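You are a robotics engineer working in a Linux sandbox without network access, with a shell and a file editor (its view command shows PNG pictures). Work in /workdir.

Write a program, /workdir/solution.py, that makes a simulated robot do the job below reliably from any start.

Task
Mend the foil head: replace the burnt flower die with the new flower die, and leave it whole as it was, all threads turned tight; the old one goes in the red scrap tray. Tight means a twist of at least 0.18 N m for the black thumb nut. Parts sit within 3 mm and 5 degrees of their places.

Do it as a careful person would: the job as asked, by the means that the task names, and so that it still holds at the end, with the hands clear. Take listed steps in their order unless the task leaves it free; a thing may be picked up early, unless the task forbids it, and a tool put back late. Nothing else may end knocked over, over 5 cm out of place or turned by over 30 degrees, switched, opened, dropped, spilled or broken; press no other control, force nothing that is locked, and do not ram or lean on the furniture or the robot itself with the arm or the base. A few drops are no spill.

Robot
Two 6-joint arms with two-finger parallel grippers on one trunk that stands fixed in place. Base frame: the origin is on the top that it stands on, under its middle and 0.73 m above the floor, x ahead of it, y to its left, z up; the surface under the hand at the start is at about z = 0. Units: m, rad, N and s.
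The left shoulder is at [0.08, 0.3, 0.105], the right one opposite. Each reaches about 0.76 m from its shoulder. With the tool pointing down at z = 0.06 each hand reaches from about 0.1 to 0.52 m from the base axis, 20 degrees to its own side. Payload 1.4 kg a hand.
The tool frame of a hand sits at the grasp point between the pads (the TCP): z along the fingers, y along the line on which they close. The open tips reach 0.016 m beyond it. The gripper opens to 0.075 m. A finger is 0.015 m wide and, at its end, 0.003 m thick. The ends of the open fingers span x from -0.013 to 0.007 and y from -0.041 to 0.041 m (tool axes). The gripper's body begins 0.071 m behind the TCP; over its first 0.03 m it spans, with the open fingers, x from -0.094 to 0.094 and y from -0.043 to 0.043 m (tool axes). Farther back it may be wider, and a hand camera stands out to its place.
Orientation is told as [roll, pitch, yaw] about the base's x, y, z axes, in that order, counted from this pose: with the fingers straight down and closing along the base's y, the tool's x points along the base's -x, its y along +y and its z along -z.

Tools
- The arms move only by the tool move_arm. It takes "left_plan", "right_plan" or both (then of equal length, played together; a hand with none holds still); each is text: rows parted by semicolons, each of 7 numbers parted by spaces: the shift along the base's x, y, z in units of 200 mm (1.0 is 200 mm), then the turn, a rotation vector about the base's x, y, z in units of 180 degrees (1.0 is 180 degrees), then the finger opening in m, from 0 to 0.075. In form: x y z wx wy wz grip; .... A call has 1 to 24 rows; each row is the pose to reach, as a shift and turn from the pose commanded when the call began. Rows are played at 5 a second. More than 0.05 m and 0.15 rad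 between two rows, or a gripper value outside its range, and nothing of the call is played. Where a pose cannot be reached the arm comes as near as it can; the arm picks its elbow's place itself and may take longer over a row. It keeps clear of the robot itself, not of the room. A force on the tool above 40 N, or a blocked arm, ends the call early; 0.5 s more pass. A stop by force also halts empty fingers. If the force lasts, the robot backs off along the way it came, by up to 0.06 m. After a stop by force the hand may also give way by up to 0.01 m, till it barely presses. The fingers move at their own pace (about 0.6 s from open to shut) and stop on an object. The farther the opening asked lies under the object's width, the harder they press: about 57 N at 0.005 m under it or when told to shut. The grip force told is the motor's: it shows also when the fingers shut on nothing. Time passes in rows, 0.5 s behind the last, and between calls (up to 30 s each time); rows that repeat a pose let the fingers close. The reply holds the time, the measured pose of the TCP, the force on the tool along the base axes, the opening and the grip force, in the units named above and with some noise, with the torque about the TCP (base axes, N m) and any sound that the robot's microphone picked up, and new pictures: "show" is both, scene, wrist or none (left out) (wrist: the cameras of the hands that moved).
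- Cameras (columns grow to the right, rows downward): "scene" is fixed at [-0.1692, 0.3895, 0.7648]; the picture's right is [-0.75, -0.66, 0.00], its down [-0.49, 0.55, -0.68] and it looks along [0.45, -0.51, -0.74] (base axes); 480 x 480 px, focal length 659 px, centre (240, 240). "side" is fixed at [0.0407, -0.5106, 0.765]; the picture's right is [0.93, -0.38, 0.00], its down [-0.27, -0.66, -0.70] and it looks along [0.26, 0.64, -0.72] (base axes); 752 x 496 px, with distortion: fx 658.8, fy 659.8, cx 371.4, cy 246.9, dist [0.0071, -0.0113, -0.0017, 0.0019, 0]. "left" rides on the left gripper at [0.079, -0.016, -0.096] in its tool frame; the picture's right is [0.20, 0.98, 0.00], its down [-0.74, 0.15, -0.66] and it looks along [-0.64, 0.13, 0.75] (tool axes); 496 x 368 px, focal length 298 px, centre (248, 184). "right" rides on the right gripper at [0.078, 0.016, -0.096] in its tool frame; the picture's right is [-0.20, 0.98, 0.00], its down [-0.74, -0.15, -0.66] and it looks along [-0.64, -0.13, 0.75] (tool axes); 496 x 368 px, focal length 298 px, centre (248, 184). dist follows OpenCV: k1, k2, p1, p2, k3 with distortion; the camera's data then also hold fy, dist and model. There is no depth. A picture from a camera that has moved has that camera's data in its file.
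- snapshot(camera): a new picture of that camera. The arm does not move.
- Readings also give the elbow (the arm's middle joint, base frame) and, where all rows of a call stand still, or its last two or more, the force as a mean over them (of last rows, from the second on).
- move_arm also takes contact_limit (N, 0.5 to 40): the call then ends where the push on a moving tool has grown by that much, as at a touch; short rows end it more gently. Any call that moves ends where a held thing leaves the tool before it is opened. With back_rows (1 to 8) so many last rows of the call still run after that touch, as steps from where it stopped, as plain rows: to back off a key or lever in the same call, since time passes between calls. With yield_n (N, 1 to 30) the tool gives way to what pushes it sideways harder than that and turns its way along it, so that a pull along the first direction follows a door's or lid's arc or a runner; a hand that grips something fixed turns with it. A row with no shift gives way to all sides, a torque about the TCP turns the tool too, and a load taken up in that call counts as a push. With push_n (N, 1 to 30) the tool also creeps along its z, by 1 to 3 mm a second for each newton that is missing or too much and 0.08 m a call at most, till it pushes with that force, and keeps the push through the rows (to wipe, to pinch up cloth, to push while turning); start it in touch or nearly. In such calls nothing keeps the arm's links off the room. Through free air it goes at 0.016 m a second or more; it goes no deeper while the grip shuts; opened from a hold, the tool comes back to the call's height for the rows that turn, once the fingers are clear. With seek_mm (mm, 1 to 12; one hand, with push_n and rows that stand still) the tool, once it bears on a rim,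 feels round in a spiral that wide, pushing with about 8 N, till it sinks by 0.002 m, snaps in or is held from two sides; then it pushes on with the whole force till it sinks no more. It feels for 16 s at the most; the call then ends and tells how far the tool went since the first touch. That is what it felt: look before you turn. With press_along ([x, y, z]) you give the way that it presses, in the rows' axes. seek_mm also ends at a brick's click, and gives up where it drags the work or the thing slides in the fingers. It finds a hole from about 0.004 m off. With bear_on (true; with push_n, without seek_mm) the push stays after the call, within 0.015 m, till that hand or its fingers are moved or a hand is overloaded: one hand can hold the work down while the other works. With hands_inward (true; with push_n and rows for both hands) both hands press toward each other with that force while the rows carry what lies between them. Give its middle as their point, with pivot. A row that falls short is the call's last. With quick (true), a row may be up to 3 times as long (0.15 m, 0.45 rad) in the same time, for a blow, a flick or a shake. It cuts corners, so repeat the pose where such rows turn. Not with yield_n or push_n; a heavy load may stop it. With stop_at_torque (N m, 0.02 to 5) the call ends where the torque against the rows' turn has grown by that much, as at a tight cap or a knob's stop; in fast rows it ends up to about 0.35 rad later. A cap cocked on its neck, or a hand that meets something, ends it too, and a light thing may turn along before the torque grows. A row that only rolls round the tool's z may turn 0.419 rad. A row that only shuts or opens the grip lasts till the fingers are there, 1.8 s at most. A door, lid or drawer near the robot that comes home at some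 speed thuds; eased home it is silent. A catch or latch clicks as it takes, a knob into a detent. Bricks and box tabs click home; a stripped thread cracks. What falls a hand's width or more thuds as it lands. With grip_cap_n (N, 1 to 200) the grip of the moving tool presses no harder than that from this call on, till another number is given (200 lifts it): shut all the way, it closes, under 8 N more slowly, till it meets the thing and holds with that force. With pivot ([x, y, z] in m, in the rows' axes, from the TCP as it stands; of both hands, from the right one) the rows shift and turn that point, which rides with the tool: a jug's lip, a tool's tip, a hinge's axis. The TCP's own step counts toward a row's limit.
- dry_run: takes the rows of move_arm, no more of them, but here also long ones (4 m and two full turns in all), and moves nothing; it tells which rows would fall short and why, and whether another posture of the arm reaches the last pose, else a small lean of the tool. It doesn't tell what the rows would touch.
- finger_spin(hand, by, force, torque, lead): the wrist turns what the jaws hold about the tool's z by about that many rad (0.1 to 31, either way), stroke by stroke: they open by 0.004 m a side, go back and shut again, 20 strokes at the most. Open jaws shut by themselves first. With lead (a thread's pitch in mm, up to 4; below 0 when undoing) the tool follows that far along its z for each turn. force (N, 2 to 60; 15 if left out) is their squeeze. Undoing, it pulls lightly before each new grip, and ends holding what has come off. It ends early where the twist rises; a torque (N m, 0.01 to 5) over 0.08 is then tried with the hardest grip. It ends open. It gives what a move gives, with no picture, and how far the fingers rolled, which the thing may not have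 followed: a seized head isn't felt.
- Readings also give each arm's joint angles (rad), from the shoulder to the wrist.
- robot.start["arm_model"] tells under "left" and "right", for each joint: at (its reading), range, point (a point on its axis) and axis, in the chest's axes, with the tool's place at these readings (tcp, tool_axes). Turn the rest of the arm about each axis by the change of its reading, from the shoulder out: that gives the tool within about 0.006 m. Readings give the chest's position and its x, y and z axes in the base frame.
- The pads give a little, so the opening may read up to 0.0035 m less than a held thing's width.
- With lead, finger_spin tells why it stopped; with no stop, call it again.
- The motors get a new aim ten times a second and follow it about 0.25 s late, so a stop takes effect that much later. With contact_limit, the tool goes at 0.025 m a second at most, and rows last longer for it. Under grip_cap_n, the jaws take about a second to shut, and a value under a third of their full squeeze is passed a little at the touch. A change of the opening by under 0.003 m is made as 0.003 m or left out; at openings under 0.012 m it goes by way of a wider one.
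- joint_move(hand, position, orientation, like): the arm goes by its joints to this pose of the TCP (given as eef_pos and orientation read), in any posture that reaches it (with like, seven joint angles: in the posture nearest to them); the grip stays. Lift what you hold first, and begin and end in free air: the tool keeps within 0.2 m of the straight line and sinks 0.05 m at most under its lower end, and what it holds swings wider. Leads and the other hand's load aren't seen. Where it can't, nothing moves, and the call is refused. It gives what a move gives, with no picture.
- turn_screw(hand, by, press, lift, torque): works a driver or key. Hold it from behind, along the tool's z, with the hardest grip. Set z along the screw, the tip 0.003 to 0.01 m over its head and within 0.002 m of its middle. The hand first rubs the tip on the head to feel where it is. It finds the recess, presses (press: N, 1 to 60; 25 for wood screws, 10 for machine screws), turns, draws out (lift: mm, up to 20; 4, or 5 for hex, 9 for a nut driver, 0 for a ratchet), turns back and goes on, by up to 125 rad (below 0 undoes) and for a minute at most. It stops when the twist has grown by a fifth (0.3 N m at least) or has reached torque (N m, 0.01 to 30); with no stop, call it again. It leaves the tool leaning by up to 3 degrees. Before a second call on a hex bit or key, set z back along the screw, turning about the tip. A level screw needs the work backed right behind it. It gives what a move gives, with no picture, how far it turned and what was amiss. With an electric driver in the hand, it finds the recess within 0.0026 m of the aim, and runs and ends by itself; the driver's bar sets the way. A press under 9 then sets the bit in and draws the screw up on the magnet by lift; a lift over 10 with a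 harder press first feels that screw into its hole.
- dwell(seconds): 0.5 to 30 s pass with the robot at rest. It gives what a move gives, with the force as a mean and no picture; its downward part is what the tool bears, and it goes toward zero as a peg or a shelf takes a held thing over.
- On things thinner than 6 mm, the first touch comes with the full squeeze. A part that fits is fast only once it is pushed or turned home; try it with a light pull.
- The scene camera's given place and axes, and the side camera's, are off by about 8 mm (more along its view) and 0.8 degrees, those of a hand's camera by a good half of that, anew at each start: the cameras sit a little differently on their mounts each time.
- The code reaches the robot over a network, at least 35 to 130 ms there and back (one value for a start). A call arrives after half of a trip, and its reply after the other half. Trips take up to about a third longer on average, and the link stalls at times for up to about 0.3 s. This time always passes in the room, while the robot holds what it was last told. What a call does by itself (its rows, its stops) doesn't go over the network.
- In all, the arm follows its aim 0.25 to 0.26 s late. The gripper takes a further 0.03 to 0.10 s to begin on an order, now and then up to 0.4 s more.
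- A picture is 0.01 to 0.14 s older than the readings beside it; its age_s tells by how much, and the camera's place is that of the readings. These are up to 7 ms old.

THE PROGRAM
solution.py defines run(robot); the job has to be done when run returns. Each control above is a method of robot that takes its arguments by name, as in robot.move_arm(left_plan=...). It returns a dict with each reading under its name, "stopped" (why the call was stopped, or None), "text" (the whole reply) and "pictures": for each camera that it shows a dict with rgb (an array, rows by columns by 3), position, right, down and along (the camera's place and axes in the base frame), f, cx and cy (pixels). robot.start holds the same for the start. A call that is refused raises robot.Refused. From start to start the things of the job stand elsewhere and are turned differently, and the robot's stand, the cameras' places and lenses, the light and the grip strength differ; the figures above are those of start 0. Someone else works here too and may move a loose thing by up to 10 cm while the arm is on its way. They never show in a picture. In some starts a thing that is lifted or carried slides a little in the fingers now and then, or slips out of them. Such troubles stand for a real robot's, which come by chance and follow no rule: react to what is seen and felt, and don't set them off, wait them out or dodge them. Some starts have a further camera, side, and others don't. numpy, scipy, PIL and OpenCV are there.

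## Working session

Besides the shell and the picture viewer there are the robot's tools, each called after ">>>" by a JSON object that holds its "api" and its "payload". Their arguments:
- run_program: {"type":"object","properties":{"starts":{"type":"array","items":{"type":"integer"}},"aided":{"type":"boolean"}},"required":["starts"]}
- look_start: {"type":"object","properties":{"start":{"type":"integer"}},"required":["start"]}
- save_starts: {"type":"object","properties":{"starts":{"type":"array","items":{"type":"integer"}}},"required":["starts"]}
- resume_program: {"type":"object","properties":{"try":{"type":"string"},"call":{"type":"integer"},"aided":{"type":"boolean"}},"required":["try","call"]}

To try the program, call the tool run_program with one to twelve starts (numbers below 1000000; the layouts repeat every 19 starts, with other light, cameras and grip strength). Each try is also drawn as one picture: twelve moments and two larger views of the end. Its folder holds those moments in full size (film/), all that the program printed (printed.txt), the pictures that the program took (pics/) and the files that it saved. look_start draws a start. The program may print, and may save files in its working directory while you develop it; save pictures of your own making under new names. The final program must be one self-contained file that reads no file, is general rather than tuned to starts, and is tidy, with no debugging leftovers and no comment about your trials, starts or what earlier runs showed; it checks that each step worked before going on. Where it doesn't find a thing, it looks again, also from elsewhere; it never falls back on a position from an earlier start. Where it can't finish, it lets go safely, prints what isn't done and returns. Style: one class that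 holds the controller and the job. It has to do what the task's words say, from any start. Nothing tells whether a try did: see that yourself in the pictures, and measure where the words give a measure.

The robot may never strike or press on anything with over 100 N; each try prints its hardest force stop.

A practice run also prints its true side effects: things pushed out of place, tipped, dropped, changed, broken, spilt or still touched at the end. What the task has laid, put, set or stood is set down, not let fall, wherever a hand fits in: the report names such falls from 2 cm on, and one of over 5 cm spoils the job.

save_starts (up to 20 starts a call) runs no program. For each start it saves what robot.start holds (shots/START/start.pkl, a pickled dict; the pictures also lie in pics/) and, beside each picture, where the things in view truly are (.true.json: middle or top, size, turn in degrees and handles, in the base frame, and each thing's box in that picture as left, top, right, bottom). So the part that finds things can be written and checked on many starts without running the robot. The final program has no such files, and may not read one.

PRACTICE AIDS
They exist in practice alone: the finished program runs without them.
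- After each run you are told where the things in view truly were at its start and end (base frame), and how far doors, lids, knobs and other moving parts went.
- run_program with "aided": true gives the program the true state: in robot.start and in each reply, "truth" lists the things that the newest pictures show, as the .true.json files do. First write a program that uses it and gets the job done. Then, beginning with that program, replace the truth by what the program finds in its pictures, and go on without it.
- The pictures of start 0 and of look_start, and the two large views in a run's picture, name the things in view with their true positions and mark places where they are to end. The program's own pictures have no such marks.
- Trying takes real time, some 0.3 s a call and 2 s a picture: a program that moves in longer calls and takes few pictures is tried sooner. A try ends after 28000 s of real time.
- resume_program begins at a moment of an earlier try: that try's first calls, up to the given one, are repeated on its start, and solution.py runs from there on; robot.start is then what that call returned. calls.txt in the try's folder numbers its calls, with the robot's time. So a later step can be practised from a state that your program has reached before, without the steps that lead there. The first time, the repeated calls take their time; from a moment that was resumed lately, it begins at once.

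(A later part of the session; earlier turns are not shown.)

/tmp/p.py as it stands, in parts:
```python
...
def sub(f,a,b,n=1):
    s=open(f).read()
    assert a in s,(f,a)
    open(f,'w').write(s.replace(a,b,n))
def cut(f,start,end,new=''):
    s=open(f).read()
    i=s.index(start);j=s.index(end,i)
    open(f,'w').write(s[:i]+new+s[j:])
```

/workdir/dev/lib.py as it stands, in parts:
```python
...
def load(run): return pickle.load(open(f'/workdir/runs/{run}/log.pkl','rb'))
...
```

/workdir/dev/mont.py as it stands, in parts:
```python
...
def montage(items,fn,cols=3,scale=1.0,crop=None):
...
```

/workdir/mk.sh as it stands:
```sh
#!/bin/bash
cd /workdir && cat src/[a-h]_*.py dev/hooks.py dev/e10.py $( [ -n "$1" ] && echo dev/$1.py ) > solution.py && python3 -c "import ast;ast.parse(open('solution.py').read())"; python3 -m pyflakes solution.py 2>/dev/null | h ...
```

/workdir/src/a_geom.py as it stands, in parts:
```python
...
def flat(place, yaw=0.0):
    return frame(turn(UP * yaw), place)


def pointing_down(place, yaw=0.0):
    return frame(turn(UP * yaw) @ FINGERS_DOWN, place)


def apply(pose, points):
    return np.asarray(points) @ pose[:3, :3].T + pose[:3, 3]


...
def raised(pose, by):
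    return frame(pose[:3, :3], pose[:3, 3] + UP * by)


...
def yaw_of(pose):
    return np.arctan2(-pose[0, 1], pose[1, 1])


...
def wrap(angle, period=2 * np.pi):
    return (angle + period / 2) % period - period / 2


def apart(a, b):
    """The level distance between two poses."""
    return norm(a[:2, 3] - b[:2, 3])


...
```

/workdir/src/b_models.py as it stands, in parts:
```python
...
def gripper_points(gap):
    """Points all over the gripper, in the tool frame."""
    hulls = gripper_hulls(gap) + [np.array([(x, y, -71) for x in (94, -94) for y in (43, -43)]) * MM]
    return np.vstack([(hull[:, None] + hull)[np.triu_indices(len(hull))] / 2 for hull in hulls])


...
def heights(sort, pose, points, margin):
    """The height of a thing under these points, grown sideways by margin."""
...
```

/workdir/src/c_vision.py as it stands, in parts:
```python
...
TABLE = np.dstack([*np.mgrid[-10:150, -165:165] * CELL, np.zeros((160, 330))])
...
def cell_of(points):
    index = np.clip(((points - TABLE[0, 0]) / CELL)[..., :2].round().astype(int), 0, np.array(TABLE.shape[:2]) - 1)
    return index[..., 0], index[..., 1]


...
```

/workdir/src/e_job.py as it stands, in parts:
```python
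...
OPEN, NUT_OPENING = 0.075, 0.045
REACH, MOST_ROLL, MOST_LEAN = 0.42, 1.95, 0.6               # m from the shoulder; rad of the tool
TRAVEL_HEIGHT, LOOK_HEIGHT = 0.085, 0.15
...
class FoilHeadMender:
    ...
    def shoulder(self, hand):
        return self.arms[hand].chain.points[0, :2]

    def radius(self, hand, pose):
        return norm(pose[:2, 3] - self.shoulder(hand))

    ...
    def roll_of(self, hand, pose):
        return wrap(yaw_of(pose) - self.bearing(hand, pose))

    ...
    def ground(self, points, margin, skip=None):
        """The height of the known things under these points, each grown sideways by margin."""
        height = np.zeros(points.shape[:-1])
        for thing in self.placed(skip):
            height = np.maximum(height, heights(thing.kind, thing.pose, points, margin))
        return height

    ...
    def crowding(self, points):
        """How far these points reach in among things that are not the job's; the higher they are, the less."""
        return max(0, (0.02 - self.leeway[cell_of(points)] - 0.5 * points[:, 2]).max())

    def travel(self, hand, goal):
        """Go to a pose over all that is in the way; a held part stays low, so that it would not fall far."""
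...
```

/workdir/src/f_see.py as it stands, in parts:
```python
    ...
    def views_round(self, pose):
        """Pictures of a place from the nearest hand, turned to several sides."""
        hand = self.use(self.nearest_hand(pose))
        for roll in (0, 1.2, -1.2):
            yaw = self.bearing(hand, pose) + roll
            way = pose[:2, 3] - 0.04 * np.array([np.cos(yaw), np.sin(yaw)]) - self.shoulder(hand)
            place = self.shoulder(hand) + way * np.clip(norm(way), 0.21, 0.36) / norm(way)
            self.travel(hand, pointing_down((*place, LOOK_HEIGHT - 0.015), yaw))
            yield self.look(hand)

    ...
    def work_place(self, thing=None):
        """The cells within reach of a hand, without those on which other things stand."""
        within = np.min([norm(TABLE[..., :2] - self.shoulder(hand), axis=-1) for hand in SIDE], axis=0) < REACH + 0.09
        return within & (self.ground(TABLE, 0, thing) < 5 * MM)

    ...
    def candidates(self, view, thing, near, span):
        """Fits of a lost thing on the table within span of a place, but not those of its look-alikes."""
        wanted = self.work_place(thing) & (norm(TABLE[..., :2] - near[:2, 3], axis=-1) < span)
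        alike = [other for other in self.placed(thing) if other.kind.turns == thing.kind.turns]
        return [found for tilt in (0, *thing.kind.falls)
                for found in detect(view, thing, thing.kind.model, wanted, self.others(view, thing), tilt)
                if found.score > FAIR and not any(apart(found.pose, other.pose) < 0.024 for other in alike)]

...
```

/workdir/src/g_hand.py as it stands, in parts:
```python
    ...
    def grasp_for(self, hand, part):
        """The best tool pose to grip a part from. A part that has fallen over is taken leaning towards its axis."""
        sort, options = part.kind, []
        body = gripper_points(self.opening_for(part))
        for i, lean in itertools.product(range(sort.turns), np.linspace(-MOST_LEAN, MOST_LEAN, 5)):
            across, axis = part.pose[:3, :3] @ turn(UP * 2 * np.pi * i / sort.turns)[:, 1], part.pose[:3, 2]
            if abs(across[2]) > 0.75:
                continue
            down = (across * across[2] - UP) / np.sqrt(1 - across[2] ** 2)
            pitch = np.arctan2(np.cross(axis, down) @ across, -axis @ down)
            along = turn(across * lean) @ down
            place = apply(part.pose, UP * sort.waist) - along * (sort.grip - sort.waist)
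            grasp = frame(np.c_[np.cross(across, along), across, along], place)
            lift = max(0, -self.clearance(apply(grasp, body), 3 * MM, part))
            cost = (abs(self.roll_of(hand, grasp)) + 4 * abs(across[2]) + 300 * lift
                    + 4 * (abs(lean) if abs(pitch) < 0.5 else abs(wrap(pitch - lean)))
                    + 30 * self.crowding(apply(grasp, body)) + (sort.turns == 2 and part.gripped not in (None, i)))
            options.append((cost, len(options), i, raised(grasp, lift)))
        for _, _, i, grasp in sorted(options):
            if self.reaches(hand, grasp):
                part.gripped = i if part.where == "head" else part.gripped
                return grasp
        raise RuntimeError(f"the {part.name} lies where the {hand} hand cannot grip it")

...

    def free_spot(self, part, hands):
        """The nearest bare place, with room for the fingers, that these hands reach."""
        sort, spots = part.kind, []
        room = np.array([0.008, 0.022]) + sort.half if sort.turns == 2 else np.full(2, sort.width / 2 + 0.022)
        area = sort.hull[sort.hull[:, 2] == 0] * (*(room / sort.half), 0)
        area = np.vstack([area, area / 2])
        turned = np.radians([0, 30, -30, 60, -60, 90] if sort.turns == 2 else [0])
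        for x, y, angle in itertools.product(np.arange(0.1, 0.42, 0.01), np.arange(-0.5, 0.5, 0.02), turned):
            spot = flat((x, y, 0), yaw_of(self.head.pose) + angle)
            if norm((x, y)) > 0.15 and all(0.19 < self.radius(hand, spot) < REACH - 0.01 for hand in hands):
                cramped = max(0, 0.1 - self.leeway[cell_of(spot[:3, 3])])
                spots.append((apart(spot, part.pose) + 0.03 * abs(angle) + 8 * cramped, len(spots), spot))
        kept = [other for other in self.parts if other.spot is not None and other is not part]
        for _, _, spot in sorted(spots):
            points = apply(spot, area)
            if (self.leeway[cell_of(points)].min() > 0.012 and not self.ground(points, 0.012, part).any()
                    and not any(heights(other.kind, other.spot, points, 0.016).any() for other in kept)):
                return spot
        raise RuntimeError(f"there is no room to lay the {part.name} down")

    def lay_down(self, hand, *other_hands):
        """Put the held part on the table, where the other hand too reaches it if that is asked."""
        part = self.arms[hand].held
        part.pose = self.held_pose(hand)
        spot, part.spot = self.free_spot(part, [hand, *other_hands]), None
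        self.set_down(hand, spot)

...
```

>>> {"api": "run_program", "payload": {"starts": [30,31], "aided": true}}

```text
start 30: the program ran to its end; ended at 631 s after 245 calls; force stops 0; side effects: dh nut1 on the floor; picture: runs/019_start30/film.png
truly, at the start (base frame, m): new flower die middle [0.316, -0.271, 0.016], turned -102.0 degrees; black die frame middle [0.31, 0.02, 0.029], turned -90.0 degrees; silver foil guide middle [0.31, 0.02, 0.04], turned -90.0 degrees; black thumb nut middle [0.31, 0.084, 0.055], turned -90.0 degrees; black thumb nut middle [0.31, -0.044, 0.055], turned -90.0 degrees; burnt flower die middle [0.31, 0.02, 0.032], turned -90.0 degrees; scrap top [0.332, 0.27, 0.004], turned -69.0 degrees; red scrap tray middle [0.332, 0.27, 0.015], turned -69.0 degrees; foil head leaflet middle [0.535, 0.132, 0.133], turned -88.0 degrees; orange shoulder ring middle [0.255, -0.565, 0.007], turned 90.0 degrees
truly, at the end (base frame, m): new flower die middle [0.316, -0.271, 0.016], turned -102.0 degrees; black die frame middle [0.31, 0.02, 0.029], turned -90.0 degrees; silver foil guide middle [0.31, 0.02, 0.04], turned -90.0 degrees; black thumb nut middle [0.31, 0.084, 0.055], turned -90.0 degrees; burnt flower die middle [0.31, 0.02, 0.032], turned -90.0 degrees; scrap top [0.332, 0.27, 0.004], turned -69.0 degrees; red scrap tray middle [0.332, 0.27, 0.015], turned -69.0 degrees; orange shoulder ring middle [0.255, -0.565, 0.007], turned 90.0 degrees; white mouth seal middle [0.35, -0.545, 0.006], turned 90.0 degrees; silvered glass liner middle [0.365, -0.64, 0.078], turned 90.0 degrees; foil head leaflet middle [0.592, 0.184, 0.133], turned -86.0 degrees
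7 mishaps; Given up, as the thumb nut is not where it was. Not done: taking off the thumb nut; taking

start 31: the program ran to its end; ended at 1104 s after 494 calls; force stops 0; side effects: none; picture: runs/019_start31/film.png
truly, at the start (base frame, m): new flower die middle [0.402, 0.008, 0.016], turned -39.0 degrees; black die frame middle [0.26, -0.08, 0.029], turned -90.0 degrees; silver foil guide middle [0.26, -0.08, 0.04], turned -90.0 degrees; black thumb nut middle [0.26, -0.016, 0.055], turned -90.0 degrees; black thumb nut middle [0.26, -0.144, 0.055], turned -90.0 degrees; burnt flower die middle [0.26, -0.08, 0.032], turned -90.0 degrees; scrap top [0.148, 0.152, 0.004], turned -125.0 degrees; foil head leaflet middle [0.561, -0.05, 0.133], turned -89.0 degrees; red scrap tray middle [0.148, 0.152, 0.015], turned -125.0 degrees; white mouth seal middle [0.3, -0.645, 0.006], turned 90.0 degrees; orange shoulder ring middle [0.205, -0.665, 0.007], turned 90.0 degrees
truly, at the end (base frame, m): new flower die middle [0.354, 0.041, 0.016], turned -1.0 degrees; black die frame middle [0.179, -0.081, 0.005], turned -89.0 degrees; silver foil guide middle [0.35, -0.092, 0.006], turned -83.0 degrees; black thumb nut middle [0.265, -0.275, 0.011], turned -101.0 degrees; black thumb nut middle [0.263, -0.214, 0.011], turned -65.0 degrees; burnt flower die middle [0.146, 0.152, 0.02], turned -36.0 degrees; scrap top [0.148, 0.152, 0.004], turned -125.0 degrees; red scrap tray middle [0.148, 0.152, 0.015], turned -125.0 degrees; white mouth seal middle [0.3, -0.645, 0.006], turned 90.0 degrees; foil head leaflet middle [0.562, -0.05, 0.133], turned -89.0 degrees; silvered glass liner middle [0.315, -0.74, 0.078], turned 90.0 degrees
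12 mishaps; Given up, as there is no room to lay the new die down. Not done: fitting the new die; fitt
```

```bash
cd /workdir/runs; cat > ../dev/ev.sh <<'EOF'
#!/bin/bash
grep -E "STEP|DROP|TROUBLE|examined|truth|  ! |Trace|Error" /workdir/runs/$1/notes.txt | cut -c1-${2:-150}
EOF
chmod +x ../dev/ev.sh; ../dev/ev.sh 019_start30 | head -40; ../dev/ev.sh 019_start31
```

```text
0 STEP get_ready
30 STEP lay_aside thumb nut
118 DROP thumb nut [311.4 -73.6 72.9]
120 TROUBLE the thumb nut slipped out of the fingers
122   ! move_arm right None ['heard: thud, thud']
128 examined thumb nut 2196 8 0.24 1 [466.9 -103.3 13.4] 78.2
134 examined thumb nut 0 29 0.307 1 [549.3 -77.0 3.8] 85.2
140 examined thumb nut 0 30 0.664 3 [469.1 -66.9 10.2] 115
142    truth [([0.31, 0.084, 0.055], -90.0, 0), ([-0.227, -1.196, -0.717], 61.0, 90)]
145 TROUBLE the thumb nut is not where it was
153 examined thumb nut 0 14 0.341 2 [537.9 -64.3 15.0] 111
155    truth [([0.31, 0.084, 0.055], -90.0, 0), ([-0.227, -1.196, -0.717], 61.0, 90)]
159 TROUBLE the thumb nut is not where it was
167 examined thumb nut 0 15 0.322 2 [469.5 -36.7 4.9] 49
169    truth [([0.31, 0.084, 0.055], -90.0, 0), ([-0.227, -1.196, -0.717], 61.0, 90)]
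172 TROUBLE the thumb nut is not where it was
180 examined thumb nut 0 7 0.215 1 [513.0 -47.4 14.7] 99.9
186 examined thumb nut 0 10 0.304 2 [462.8 -6.1 6.9] 48.1
188    truth [([0.31, 0.084, 0.055], -90.0, 0), ([-0.227, -1.196, -0.717], 61.0, 90)]
191 TROUBLE the thumb nut is not where it was
199 examined thumb nut 0 5 0.286 1 [510.5 -47.1 12.7] 95.1
205 examined thumb nut 0 7 0.335 1 [518.6 -47.3 14.6] 103
213 examined thumb nut 0 12 0.222 1 [37.3 341.9 2.3] 57.8
220 examined thumb nut 0 11 0.314 1 [10.3 183.3 15.3] 108
221   ! move_arm left None ['left hand out of reach, approached as far as the arm can: row 8 (row 8: joint 6 at its end (1 is at the shoulder); short 
221 TROUBLE the left hand did not get to where it was sent
230 examined thumb nut 0 6 0.335 1 [550.3 99.9 14.2] 75.6
237 examined thumb nut 0 24 0.502 2 [452.8 301.0 8.8] 62.1
239    truth [([0.31, 0.084, 0.055], -90.0, 0)]
242 TROUBLE the thumb nut is not where it was
0 STEP get_ready
32 STEP lay_aside thumb nut
107 DROP thumb nut [259.0 -215.9 27.9]
109 TROUBLE the thumb nut slipped out of the fingers
117 examined thumb nut 399 40 1.43 3 [258.7 -218.1 3.1] 2.28
119    truth [([0.26, -0.016, 0.055], -90.0, 0), ([0.263, -0.214, 0.011], -65.0, 0)]
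119 STEP lay_aside thumb nut
194 DROP thumb nut [257.4 -127.0 74.4]
196 TROUBLE the thumb nut slipped out of the fingers
204 examined thumb nut 2407 15 0.923 3 [258.4 -128.0 43.7] 2.83
206    truth [([0.262, -0.127, 0.055], -55.0, 0), ([0.263, -0.214, 0.011], -65.0, 0)]
229 STEP lay_aside foil guide
241 DROP foil guide [275.8 -97.8 75.7]
243 TROUBLE the foil guide slipped out of the fingers
251 examined foil guide 2464 10 0.666 3 [346.6 -92.7 1.1] 2.69
253    truth [([0.35, -0.092, 0.006], -83.0, 180)]
253 STEP lay_aside die frame
265 DROP die frame [173.4 -79.7 62.3]
267 TROUBLE the die frame slipped out of the fingers
275 examined die frame 783 20 1.16 3 [173.3 -82.6 2.8] 0.771
277    truth [([0.179, -0.081, 0.005], -89.0, 0)]
277 STEP scrap burnt die
297 DROP burnt die [198.2 33.6 47.3]
299 TROUBLE the burnt die slipped out of the fingers
307 examined burnt die 621 22 0.56 3 [195.7 38.0 3.1] 1.24
309    truth [([0.202, 0.037, 0.016], -63.0, 0)]
340 STEP build_in new die
353 TROUBLE there is no room to lay the new die down
354 DROP new die [348.6 43.0 11.6]
379 TROUBLE there is no room to lay the new die down
400 TROUBLE there is no room to lay the new die down
421 TROUBLE there is no room to lay the new die down
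442 TROUBLE there is no room to lay the new die down
463 TROUBLE there is no room to lay the new die down
484 TROUBLE there is no room to lay the new die down
```

```bash
cd /workdir && cat > /tmp/e.py <<'EOF'
exec(open('/workdir/dev/p.py').read())
B='src/b_models.py';E='src/e_job.py';F='src/f_see.py';G='src/g_hand.py';H='src/h_main.py';C='src/c_vision.py'
sub(F,'''        wanted = self.work_place(thing) & (norm(TABLE[..., :2] - near[:2, 3], axis=-1) < span)
''','''        wanted = self.work_place(thing) & (self.leeway > -0.01) & (norm(TABLE[..., :2] - near[:2, 3], axis=-1) < span)
''')
sub(F,'''            place = self.shoulder(hand) + way * np.clip(norm(way), 0.21, 0.36) / norm(way)
            self.travel(hand, pointing_down((*place, LOOK_HEIGHT - 0.015), yaw))
''','''            for radius in np.linspace(np.clip(norm(way), 0.21, 0.36), 0.21, 6):
                tool = pointing_down((*(self.shoulder(hand) + way * radius / norm(way)), LOOK_HEIGHT - 0.015), yaw)
                if not self.crowding(apply(tool, gripper_points(OPEN))):
                    break
            self.travel(hand, tool)
''')
sub(G,'''            cost = (abs(self.roll_of(hand, grasp)) + 4 * abs(across[2]) + 300 * lift
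                    + 4 * (abs(lean) if abs(pitch) < 0.5 else abs(wrap(pitch - lean)))
                    + 30 * self.crowding(apply(grasp, body)) + (sort.turns == 2 and part.gripped not in (None, i)))
            options.append((cost, len(options), i, raised(grasp, lift)))
''','''            crowding = self.crowding(apply(grasp, body))
            cost = (abs(self.roll_of(hand, grasp)) + 4 * abs(across[2]) + 300 * lift + 30 * crowding
                    + 4 * (abs(lean) if abs(pitch) < 0.5 else abs(wrap(pitch - lean)))
                    + (sort.turns == 2 and part.gripped not in (None, i)))
            if crowding < 0.045:
                options.append((cost, len(options), i, raised(grasp, lift)))
''')
cut(G,'    def free_spot','    def lay_down','''    def free_spot(self, part, hands):
        """The nearest bare place that these hands reach, with room for the fingers if there is such a one."""
        sort, spots = part.kind, []
        turned = np.radians([0, 30, -30, 60, -60, 90] if sort.turns == 2 else [0])
        for x, y, angle in itertools.product(np.arange(0.1, 0.42, 0.01), np.arange(-0.5, 0.5, 0.02), turned):
            spot = flat((x, y, 0), yaw_of(self.head.pose) + angle)
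            radii = [self.radius(hand, spot) for hand in hands]
            if norm((x, y)) > 0.15 and 0.19 < min(radii) and max(radii) < REACH + 0.025:
                cramped = max(0, 0.1 - self.leeway[cell_of(spot[:3, 3])]) + 3 * max(0, max(radii) - REACH + 0.01)
                spots.append((apart(spot, part.pose) + 0.03 * abs(angle) + 8 * cramped, len(spots), spot))
        kept = [other for other in self.parts if other.spot is not None and other is not part]
        for margin in (0.012, 0.002):
            room = np.array([0.008, 0.022]) + sort.half if sort.turns == 2 else np.full(2, sort.width / 2 + 0.022)
            area = sort.hull[sort.hull[:, 2] == 0] * (*(room / sort.half), 0)
            for _, _, spot in sorted(spots):
                points = apply(spot, np.vstack([area, area / 2]))
                if (self.leeway[cell_of(points)].min() > margin and not self.ground(points, margin, part).any()
                        and not any(heights(other.kind, other.spot, points, margin + 0.004).any() for other in kept)):
                    return spot
        raise RuntimeError(f"there is no room to lay the {part.name} down")

''')
EOF
python3 /tmp/e.py && ./mk.sh e11
```

```text
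(no output)
```

>>> {"api": "run_program", "payload": {"starts": [32,33,34,35], "aided": true}}

```text
start 32: the program ran to its end; ended at 1135 s after 526 calls; force stops 0; side effects: none; picture: runs/020_start32/film.png
truly, at the start (base frame, m): new flower die middle [0.163, 0.147, 0.016], turned -36.0 degrees; black die frame middle [0.31, 0.07, 0.029], turned -90.0 degrees; silver foil guide middle [0.31, 0.07, 0.04], turned -90.0 degrees; black thumb nut middle [0.31, 0.134, 0.055], turned -90.0 degrees; black thumb nut middle [0.31, 0.006, 0.055], turned -90.0 degrees; burnt flower die middle [0.31, 0.07, 0.032], turned -90.0 degrees; scrap top [0.241, 0.268, 0.004], turned -65.0 degrees; red scrap tray middle [0.241, 0.268, 0.015], turned -65.0 degrees; foil head leaflet middle [0.485, 0.066, 0.133], turned -90.0 degrees; orange shoulder ring middle [0.255, -0.515, 0.007], turned 90.0 degrees; black liner cushion middle [0.255, -0.605, 0.01], turned 90.0 degrees
truly, at the end (base frame, m): new flower die middle [0.31, 0.07, 0.032], turned -1.0 degrees; black die frame middle [0.381, 0.07, 0.005], turned -93.0 degrees; silver foil guide middle [0.348, 0.235, 0.006], turned -63.0 degrees; black thumb nut middle [0.124, -0.086, 0.011], turned -21.0 degrees; black thumb nut middle [0.247, -0.116, 0.011], turned 98.0 degrees; burnt flower die middle [0.245, 0.269, 0.02], turned 25.0 degrees; scrap top [0.238, 0.268, 0.004], turned -65.0 degrees; red scrap tray middle [0.238, 0.268, 0.015], turned -65.0 degrees; orange shoulder ring middle [0.255, -0.515, 0.007], turned 90.0 degrees; white mouth seal middle [0.35, -0.495, 0.006], turned 90.0 degrees; silvered glass liner middle [0.365, -0.59, 0.078], turned 90.0 degrees; foil head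 leaflet middle [0.509, 0.066, 0.133], turned -93.0 degrees
14 mishaps; Given up, as the die frame lies where the left hand cannot grip it. Not done: fitting the

start 33: the program ran to its end; ended at 697 s after 282 calls; force stops 0; side effects: none; picture: runs/020_start33/film.png
truly, at the start (base frame, m): new flower die middle [0.25, -0.29, 0.016], turned -31.0 degrees; black die frame middle [0.26, -0.13, 0.029], turned -90.0 degrees; silver foil guide middle [0.26, -0.13, 0.04], turned -90.0 degrees; black thumb nut middle [0.26, -0.066, 0.055], turned -90.0 degrees; black thumb nut middle [0.26, -0.194, 0.055], turned -90.0 degrees; burnt flower die middle [0.26, -0.13, 0.032], turned -90.0 degrees; scrap top [0.315, 0.071, 0.004], turned -56.0 degrees; red scrap tray middle [0.315, 0.071, 0.015], turned -56.0 degrees; foil head leaflet middle [0.564, -0.03, 0.133], turned -91.0 degrees; white mouth seal middle [0.3, -0.695, 0.006], turned 90.0 degrees
truly, at the end (base frame, m): new flower die middle [0.25, -0.29, 0.016], turned -31.0 degrees; black die frame middle [0.26, -0.13, 0.029], turned -90.0 degrees; silver foil guide middle [0.217, -0.113, 0.025], turned -90.0 degrees; black thumb nut middle [0.349, -0.284, 0.011], turned -133.0 degrees; black thumb nut middle [0.296, -0.245, 0.011], turned -38.0 degrees; burnt flower die middle [0.26, -0.13, 0.032], turned -90.0 degrees; scrap top [0.315, 0.071, 0.004], turned -56.0 degrees; red scrap tray middle [0.315, 0.071, 0.015], turned -56.0 degrees; white mouth seal middle [0.3, -0.695, 0.006], turned 90.0 degrees; orange shoulder ring middle [0.205, -0.715, 0.007], turned 90.0 degrees; foil head leaflet middle [0.564, -0.03, 0.133], turned -91.0 degrees
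9 mishaps; Given up, as the foil guide lies where the right hand cannot grip it. Not done: taking off

start 34: the program ran to its end; ended at 1000 s after 425 calls; force stops 0; side effects: none; picture: runs/020_start34/film.png
truly, at the start (base frame, m): new flower die middle [0.136, -0.128, 0.016], turned 165.0 degrees; black die frame middle [0.31, 0.02, 0.029], turned -90.0 degrees; silver foil guide middle [0.31, 0.02, 0.04], turned -90.0 degrees; black thumb nut middle [0.31, 0.084, 0.055], turned -90.0 degrees; black thumb nut middle [0.31, -0.044, 0.055], turned -90.0 degrees; burnt flower die middle [0.31, 0.02, 0.032], turned -90.0 degrees; scrap top [0.176, 0.199, 0.004], turned -99.0 degrees; red scrap tray middle [0.176, 0.199, 0.015], turned -99.0 degrees; foil head leaflet middle [0.5, -0.001, 0.133], turned -90.0 degrees; orange shoulder ring middle [0.255, -0.565, 0.007], turned 90.0 degrees; silvered glass liner middle [0.365, -0.64, 0.078], turned 90.0 degrees
truly, at the end (base frame, m): new flower die middle [0.136, -0.128, 0.016], turned 165.0 degrees; black die frame middle [0.214, 0.018, 0.005], turned -90.0 degrees; silver foil guide middle [0.296, 0.232, 0.006], turned -90.0 degrees; black thumb nut middle [0.396, 0.322, 0.011], turned -49.0 degrees; black thumb nut middle [0.306, -0.127, 0.011], turned 32.0 degrees; burnt flower die middle [0.256, 0.116, 0.019], turned 159.0 degrees; scrap top [0.171, 0.203, 0.004], turned -100.0 degrees; red scrap tray middle [0.171, 0.203, 0.015], turned -100.0 degrees; foil head leaflet middle [0.465, -0.206, 0.133], turned -84.0 degrees; orange shoulder ring middle [0.255, -0.565, 0.007], turned 90.0 degrees; white mouth seal middle [0.35, -0.545, 0.006], turned 90.0 degrees;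 silvered glass liner middle [0.365, -0.64, 0.078], turned 90.0 degrees
12 mishaps; Given up, as the burnt die lies where the right hand cannot grip it. Not done: putting the

start 35: the program ran to its end; ended at 899 s after 385 calls; force stops 0; side effects: none; picture: runs/020_start35/film.png
truly, at the start (base frame, m): new flower die middle [0.216, -0.17, 0.016], turned -11.0 degrees; black die frame middle [0.26, 0.02, 0.029], turned -90.0 degrees; silver foil guide middle [0.26, 0.02, 0.04], turned -90.0 degrees; black thumb nut middle [0.26, 0.084, 0.055], turned -90.0 degrees; black thumb nut middle [0.26, -0.044, 0.055], turned -90.0 degrees; burnt flower die middle [0.26, 0.02, 0.032], turned -90.0 degrees; scrap top [0.162, -0.027, 0.004], turned 91.0 degrees; foil head leaflet middle [0.51, 0.099, 0.133], turned -101.0 degrees; red scrap tray middle [0.162, -0.027, 0.015], turned 91.0 degrees
truly, at the end (base frame, m): 
13 mishaps; Mishap: the left hand did not get to where it was sent.
```

```bash
cd /workdir; cat > dev/ev.sh <<'EOF'
#!/bin/bash
grep -E "STEP|DROP|TROUBLE|examined|truth|  ! |Trace|Error" /workdir/runs/$1/notes.txt | grep -v "slipped out" | sed -E 's/move_arm //; s/ +/ /g' | cut -c1-${2:-130} | awk '{k=$0; sub(/^[0-9]+ /,"",k); if(k!=p) print; p=k}'
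EOF
for s in 32 33 34 35; do echo == $s; dev/ev.sh 020_start$s | head -52; done
```

```text
== 32
0 STEP get_ready
31 STEP lay_aside thumb nut
115 DROP thumb nut [224.7 -46.7 22.0]
127 examined thumb nut 51 39 1.53 3 [250.9 -62.3 9.4] 55.5
129 truth [([0.31, 0.134, 0.055], -90.0, 0), ([0.253, -0.057, 0.012], 72.0, 55)]
174 STEP lay_aside thumb nut
263 DROP thumb nut [293.3 106.2 75.5]
274 examined thumb nut 2284 21 0.975 3 [293.4 106.6 44.9] 0.637
276 truth [([0.293, 0.109, 0.055], -1.0, 0), ([0.247, -0.116, 0.011], 98.0, 0)]
301 STEP lay_aside foil guide
315 DROP foil guide [347.2 225.1 48.1]
325 examined foil guide 2284 13 0.847 3 [341.2 238.2 2.0] 1.04
327 truth [([0.348, 0.235, 0.006], -63.0, 0)]
327 STEP lay_aside die frame
338 DROP die frame [314.8 64.5 78.5]
348 examined die frame 2489 29 0.841 3 [383.9 73.3 1.1] 1.07
350 truth [([0.381, 0.07, 0.005], -93.0, 180)]
350 STEP scrap burnt die
363 DROP burnt die [307.4 79.3 73.4]
372 examined burnt die 2457 20 0.579 3 [310.5 78.6 21.9] 13.3
374 truth [([0.309, 0.077, 0.039], -84.0, 12)]
423 STEP build_in new die
427 TROUBLE the new die is not where it was
435 examined new die 26 10 0.181 1 [99.9 138.3 1.0] 1.24
441 examined new die 0 7 0.608 2 [101.0 137.6 1.2] 1.31
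443 truth [([0.104, 0.151, 0.016], -26.0, 0)]
460 DROP new die [261.8 83.0 41.7]
470 examined new die 1964 14 0.793 3 [260.8 84.0 11.9] 37.6
472 truth [([0.251, 0.093, 0.025], 62.0, 38)]
516 truth [([0.31, 0.072, 0.046], 0.0, 2)]
523 truth [([0.31, 0.07, 0.032], -1.0, 0)]
523 STEP build_in die frame
524 TROUBLE the die frame lies where the left hand cannot grip it
== 33
0 STEP get_ready
32 STEP lay_aside thumb nut
122 DROP thumb nut [307.6 -245.3 48.9]
132 examined thumb nut 609 48 1.29 3 [308.0 -246.0 2.3] 2.41
134 truth [([0.26, -0.066, 0.055], -90.0, 0), ([0.296, -0.245, 0.011], -38.0, 0)]
134 STEP lay_aside thumb nut
222 DROP thumb nut [346.2 -227.2 39.0]
232 examined thumb nut 226 40 1.25 3 [351.5 -219.8 11.6] 89.1
234 truth [([0.345, -0.214, 0.013], -31.0, 90), ([0.296, -0.245, 0.011], -38.0, 0)]
257 STEP lay_aside foil guide
270 DROP foil guide [260.3 -117.4 78.3]
279 examined foil guide 2474 13 0.497 3 [226.9 -115.9 22.0] 53.4
281 truth [([0.217, -0.113, 0.025], -90.0, 55)]
281 TROUBLE the foil guide lies where the right hand cannot grip it
== 34
0 STEP get_ready
30 STEP lay_aside thumb nut
122 DROP thumb nut [302.3 -78.7 71.7]
132 examined thumb nut 2020 37 1.22 3 [304.3 -124.2 -3.6] 2.44
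134 truth [([0.31, 0.084, 0.055], -90.0, 0), ([0.306, -0.127, 0.011], 32.0, 180)]
134 STEP lay_aside thumb nut
221 DROP thumb nut [353.6 251.9 16.3]
224 ! left stopped in row 3 (left hand): the held thing left the tool; the commanded pose is now the measured one []
232 examined thumb nut 1009 31 1.35 3 [353.2 236.4 15.4] 91.3
234 truth [([0.363, 0.217, 0.013], 2.0, 90), ([0.306, -0.127, 0.011], 32.0, 180)]
256 TROUBLE the thumb nut is not where it was
264 examined thumb nut 0 36 1.39 3 [374.3 328.2 11.8] 88.8
266 truth [([0.379, 0.308, 0.013], -31.0, 90), ([0.306, -0.127, 0.011], 32.0, 180)]
291 STEP lay_aside foil guide
305 DROP foil guide [299.2 132.8 76.3]
315 examined foil guide 2423 17 0.901 3 [261.9 157.7 4.4] 10.1
317 truth [([0.269, 0.153, 0.009], -129.0, 7)]
340 STEP lay_aside die frame
356 DROP die frame [209.7 22.2 24.6]
366 examined die frame 564 28 1.12 3 [208.6 22.9 2.0] 0.5
368 truth [([0.214, 0.02, 0.005], -90.0, 0)]
368 STEP scrap burnt die
381 DROP burnt die [200.4 156.3 50.1]
391 examined burnt die 2457 24 0.259 2 [247.1 121.4 37.4] 113
393 truth [([0.256, 0.116, 0.019], 159.0, 102)]
404 TROUBLE the fingers missed the burnt die
412 examined burnt die 2335 21 0.538 3 [395.6 -20.1 21.9] 127
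414 truth [([0.256, 0.116, 0.019], 159.0, 102)]
416 TROUBLE the burnt die lies where the right hand cannot grip it
== 35
0 STEP get_ready
31 STEP lay_aside thumb nut
115 DROP thumb nut [269.6 -105.1 26.7]
125 examined thumb nut 746 49 1.18 3 [265.1 -109.1 8.1] 55.6
127 truth [([0.26, 0.084, 0.055], -90.0, 0), ([0.274, -0.099, 0.012], -45.0, 55)]
150 STEP lay_aside thumb nut
240 DROP thumb nut [245.2 83.7 75.0]
241 ! left None ['heard: thud']
251 examined thumb nut 2271 21 0.281 1 [232.3 -1.9 17.0] 109
258 examined thumb nut 2455 39 0.786 2 [110.5 65.0 -5.6] 5.17
260 truth [([0.116, 0.061, 0.011], -146.0, 180), ([0.292, -0.137, 0.011], -126.0, 0)]
289 STEP lay_aside foil guide
303 DROP foil guide [298.3 242.9 18.1]
313 examined foil guide 1 9 0.894 3 [297.5 243.8 -2.6] 2.43
315 truth [([0.26, 0.02, 0.04], -90.0, 0)]
315 STEP lay_aside die frame
327 DROP die frame [259.7 26.8 73.2]
337 examined die frame 2488 31 0.848 3 [304.9 29.2 13.0] 26.8
339 truth [([0.26, 0.02, 0.029], -90.0, 0)]
346 TROUBLE something is in the way of the left hand
375 ! left None ['left hand out of reach, approached as far as the arm can: row 3 (row 3: joint 4 at its end (1 is at the shoulder
375 TROUBLE something is in the way of the left hand
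376 ! left None ['left hand out of reach, approached as far as the arm can: row 1 (row 1: joint 4 at its end (1 is at the shoulder
377 TROUBLE the left hand did not get to where it was sent
378 ! left None ['left hand out of reach, approached as far as the arm can: row 1 (row 1: joint 4 at its end (1 is at the shoulder
379 TROUBLE the left hand did not get to where it was sent
380 ! left None ['left hand out of reach, approached as far as the arm can: row 1 (row 1: joint 4 at its end (1 is at the shoulder
```

```bash
cd /workdir; sed -n '/^337 exam/,/^377/p' runs/020_start35/notes.txt | cut -c1-170; sed -n '/^391 exam/,/^417/p' runs/020_start34/notes.txt | cut -c1-150; cd dev; python3 - <<'EOF'
exec(open('lib.py').read())
from PIL import Image
log=load('020_start34');p=None
for i,(n,k,o) in enumerate(log):
    for t in o.get('truth') or []:
        if 'leaflet' in t['name'] and 'centre' in t and t['centre']!=p: p=t['centre'];print(i,p)
L=[('34','132'),('34','132a'),('34','391'),('34','391a'),('34','412'),('35','337')]
L2=[(f'{s}:{i}',Image.open(f'/workdir/runs/020_start{s}/v{i}.jpg')) for s,i in [('34','132b'),('34','391b'),('34','412b'),('35','337b'),('35','342'),('33','279b')] if glob.glob(f'/workdir/runs/020_start{s}/v{i}.jpg')]
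print([l[0] for l in L2])
montage(L2,'/tmp/m.png',3,.55)
EOF
```

```text
337 examined die frame 2488 31 0.848 3 [304.9 29.2 13.0] 26.8
339    truth [([0.26, 0.02, 0.029], -90.0, 0)]
340 travel left [313.0 29.0 101.3] top 136 miss [-6.4 5.3 -3.5 8.1 9.6 -2.4]
341 head left 0.578 584 [3.5 -2.5 1.6 0.2 -0.3 -0.5]
341 part die frame 0.754 0.754 209 [0.9 -0.1 0.7 0.5 0.6 -0.4]
342 travel left [312.6 29.2 70.9] top 105 miss [-5.0 5.9 -1.4 5.5 6.2 -1.1]
343 head left 0.496 555 [0.6 -1.1 0.2 0.4 -0.1 -0.6]
343 part die frame 0.759 0.759 226 [0.5 -0.1 0.7 0.0 -1.1 0.2]
344 travel left [312.8 29.2 68.7] top 72.2 miss [-5.7 6.8 -2.0 4.9 5.1 -1.5]
346 TROUBLE something is in the way of the left hand
348 travel left [312.8 29.2 101.7] top 102 miss [-3.7 5.0 6.7 6.6 7.5 -2.4]
349 head left 0.54 588 [1.1 -0.9 0.5 0.4 -0.1 -0.4]
349 part die frame 0.755 0.755 218 [1.1 -0.1 0.8 0.4 0.9 -0.5]
350 travel left [313.3 29.1 70.2] top 95 miss [-6.5 7.3 -2.7 5.6 6.2 -1.3]
351 head left 0.466 551 [0.5 1.1 1.6 0.2 -0.8 1.0]
351 part die frame 0.771 0.771 226 [-0.5 0.1 -0.5 0.2 -0.5 0.1]
352 travel left [312.7 29.2 68.4] top 72.9 miss [-2.9 3.5 1.7 4.0 4.6 -1.5]
354 TROUBLE something is in the way of the left hand
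356 travel left [312.7 29.2 101.4] top 101 miss [-3.9 4.9 6.4 6.8 7.7 -2.4]
357 head left 0.545 590 [0.8 -0.7 0.5 0.4 -0.0 -0.5]
357 part die frame 0.76 0.76 218 [1.2 -0.5 0.5 0.1 0.4 -0.6]
358 travel left [313.4 28.7 70.3] top 95.1 miss [-5.7 6.8 -1.1 5.4 5.7 -1.3]
359 head left 0.506 550 [0.4 -0.6 0.6 0.1 -0.1 -0.3]
359 part die frame 0.779 0.779 224 [0.3 -0.0 0.3 0.4 -0.7 -0.2]
360 travel left [313.1 28.9 67.7] top 71.6 miss [-5.1 5.8 -2.1 4.7 5.0 -1.4]
362 settle left [5.4 -5.7 2.3 -1.9 -1.6 0.1]
363 settle left [4.9 -5.5 -1.9 -1.3 -1.2 0.1]
364 TROUBLE something is in the way of the left hand
366 travel left [313.1 28.9 100.7] top 101 miss [-3.7 3.5 7.8 6.3 7.3 -2.4]
367 head left 0.538 588 [0.2 -0.9 0.5 0.4 -0.2 -0.5]
367 part die frame 0.781 0.781 219 [0.9 0.2 1.4 0.2 0.7 -0.5]
368 travel left [313.9 29.3 70.0] top 92.9 miss [-5.1 3.8 -1.0 5.0 5.8 -1.3]
369 head left 0.495 553 [0.6 -0.4 0.3 0.1 -0.1 -0.2]
369 part die frame 0.758 0.758 228 [-0.8 -0.4 -0.9 0.1 -0.7 0.0]
370 travel left [312.9 28.9 68.4] top 71.1 miss [-4.1 2.6 1.0 4.0 4.7 -1.5]
372 settle left [6.0 -6.4 -1.3 -1.4 -1.4 0.1]
373 settle left [2.2 -2.6 -4.7 -0.4 -0.6 0.0]
374 settle left [2.4 -2.9 -4.0 -0.6 -0.6 0.2]
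375   ! move_arm left None ['left hand out of reach, approached as far as the arm can: row 3 (row 3: joint 4 at its end (1 is at the shoulder); short by 0.005 m and 0.035
375 TROUBLE something is in the way of the left hand
376   ! move_arm left None ['left hand out of reach, approached as far as the arm can: row 1 (row 1: joint 4 at its end (1 is at the shoulder); short by 0.024 m and 0.017
377   ! move_arm left None ['left hand out of reach, approached as far as the arm can: row 1 (row 1: joint 4 at its end (1 is at the shoulder); short by 0.03 m and 0.017 
391 examined burnt die 2457 24 0.259 2 [247.1 121.4 37.4] 113
393    truth [([0.256, 0.116, 0.019], 159.0, 102)]
395 travel left [224.8 130.3 92.7] top 139 miss [2.3 0.5 -2.7 -0.2 -0.1 0.5]
396 head left 0.645 648 [-5.4 -0.0 -0.3 0.7 0.2 0.6]
396 part burnt die 0.48 0.48 245 [-12.1 1.7 1.9 -6.9 -20.5 -1.0]
397 travel left [220.2 131.1 57.1] top 93.7 miss [3.2 -1.2 2.0 -1.0 -0.8 0.2]
398 head left 0.571 546 [-4.6 -0.4 -0.1 0.3 -0.3 1.0]
398 part burnt die 0.382 0.382 220 [-11.7 0.9 2.3 3.0 -9.7 12.1]
399 travel left [213.2 128.8 54.0] top 88.7 miss [2.8 -0.9 1.6 -0.8 -0.8 -0.2]
401 settle left [0.4 -0.4 1.9 0.3 -0.2 0.1]
402 head left 0.503 485 [-7.4 -1.3 0.8 0.3 -0.3 2.1]
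402 part burnt die 0.508 0.508 269 [-13.1 0.4 1.9 -3.6 -8.4 -1.3]
403 grasp [-0.6 -1.0 1.0 0.2 0.1 0.1]
404 closed burnt die 0
404 TROUBLE the fingers missed the burnt die
407 travel left [204.0 147.0 135.0] top 135 miss [-1.3 1.5 0.0 -0.1 0.5 0.1]
409 travel left [186.6 111.0 135.0] top 135 miss [1.0 1.0 -1.5 -0.2 -0.2 0.4]
411 travel left [240.9 162.2 135.0] top 137 miss [0.1 1.1 -1.8 0.2 0.2 -0.3]
412 head left 0.684 571 [-0.3 -0.1 1.9 0.1 0.3 0.1]
412 head left 0.726 352 [0.4 1.9 1.2 -0.6 0.5 -0.3]
412 head left 0.759 418 [-1.2 0.5 2.2 0.3 -0.3 0.2]
412 examined burnt die 2335 21 0.538 3 [395.6 -20.1 21.9] 127
414    truth [([0.256, 0.116, 0.019], 159.0, 102)]
415 travel left [250.0 330.0 150.0] top 150 miss [-1.8 -0.2 -0.8 -0.6 0.3 0.2]
416 TROUBLE the burnt die lies where the right hand cannot grip it
418 TROUBLE the burnt die lies where the right hand cannot grip it
420 TROUBLE the burnt die lies where the right hand cannot grip it
422 TROUBLE the burnt die lies where the right hand cannot grip it
424 TROUBLE the burnt die lies where the right hand cannot grip it
0 [0.5, -0.001, 0.133]
282 [0.497, -0.031, 0.133]
283 [0.497, -0.052, 0.133]
285 [0.498, -0.052, 0.133]
293 [0.465, -0.206, 0.133]
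['34:132b', '34:391b', '34:412b', '35:337b', '33:279b']
```

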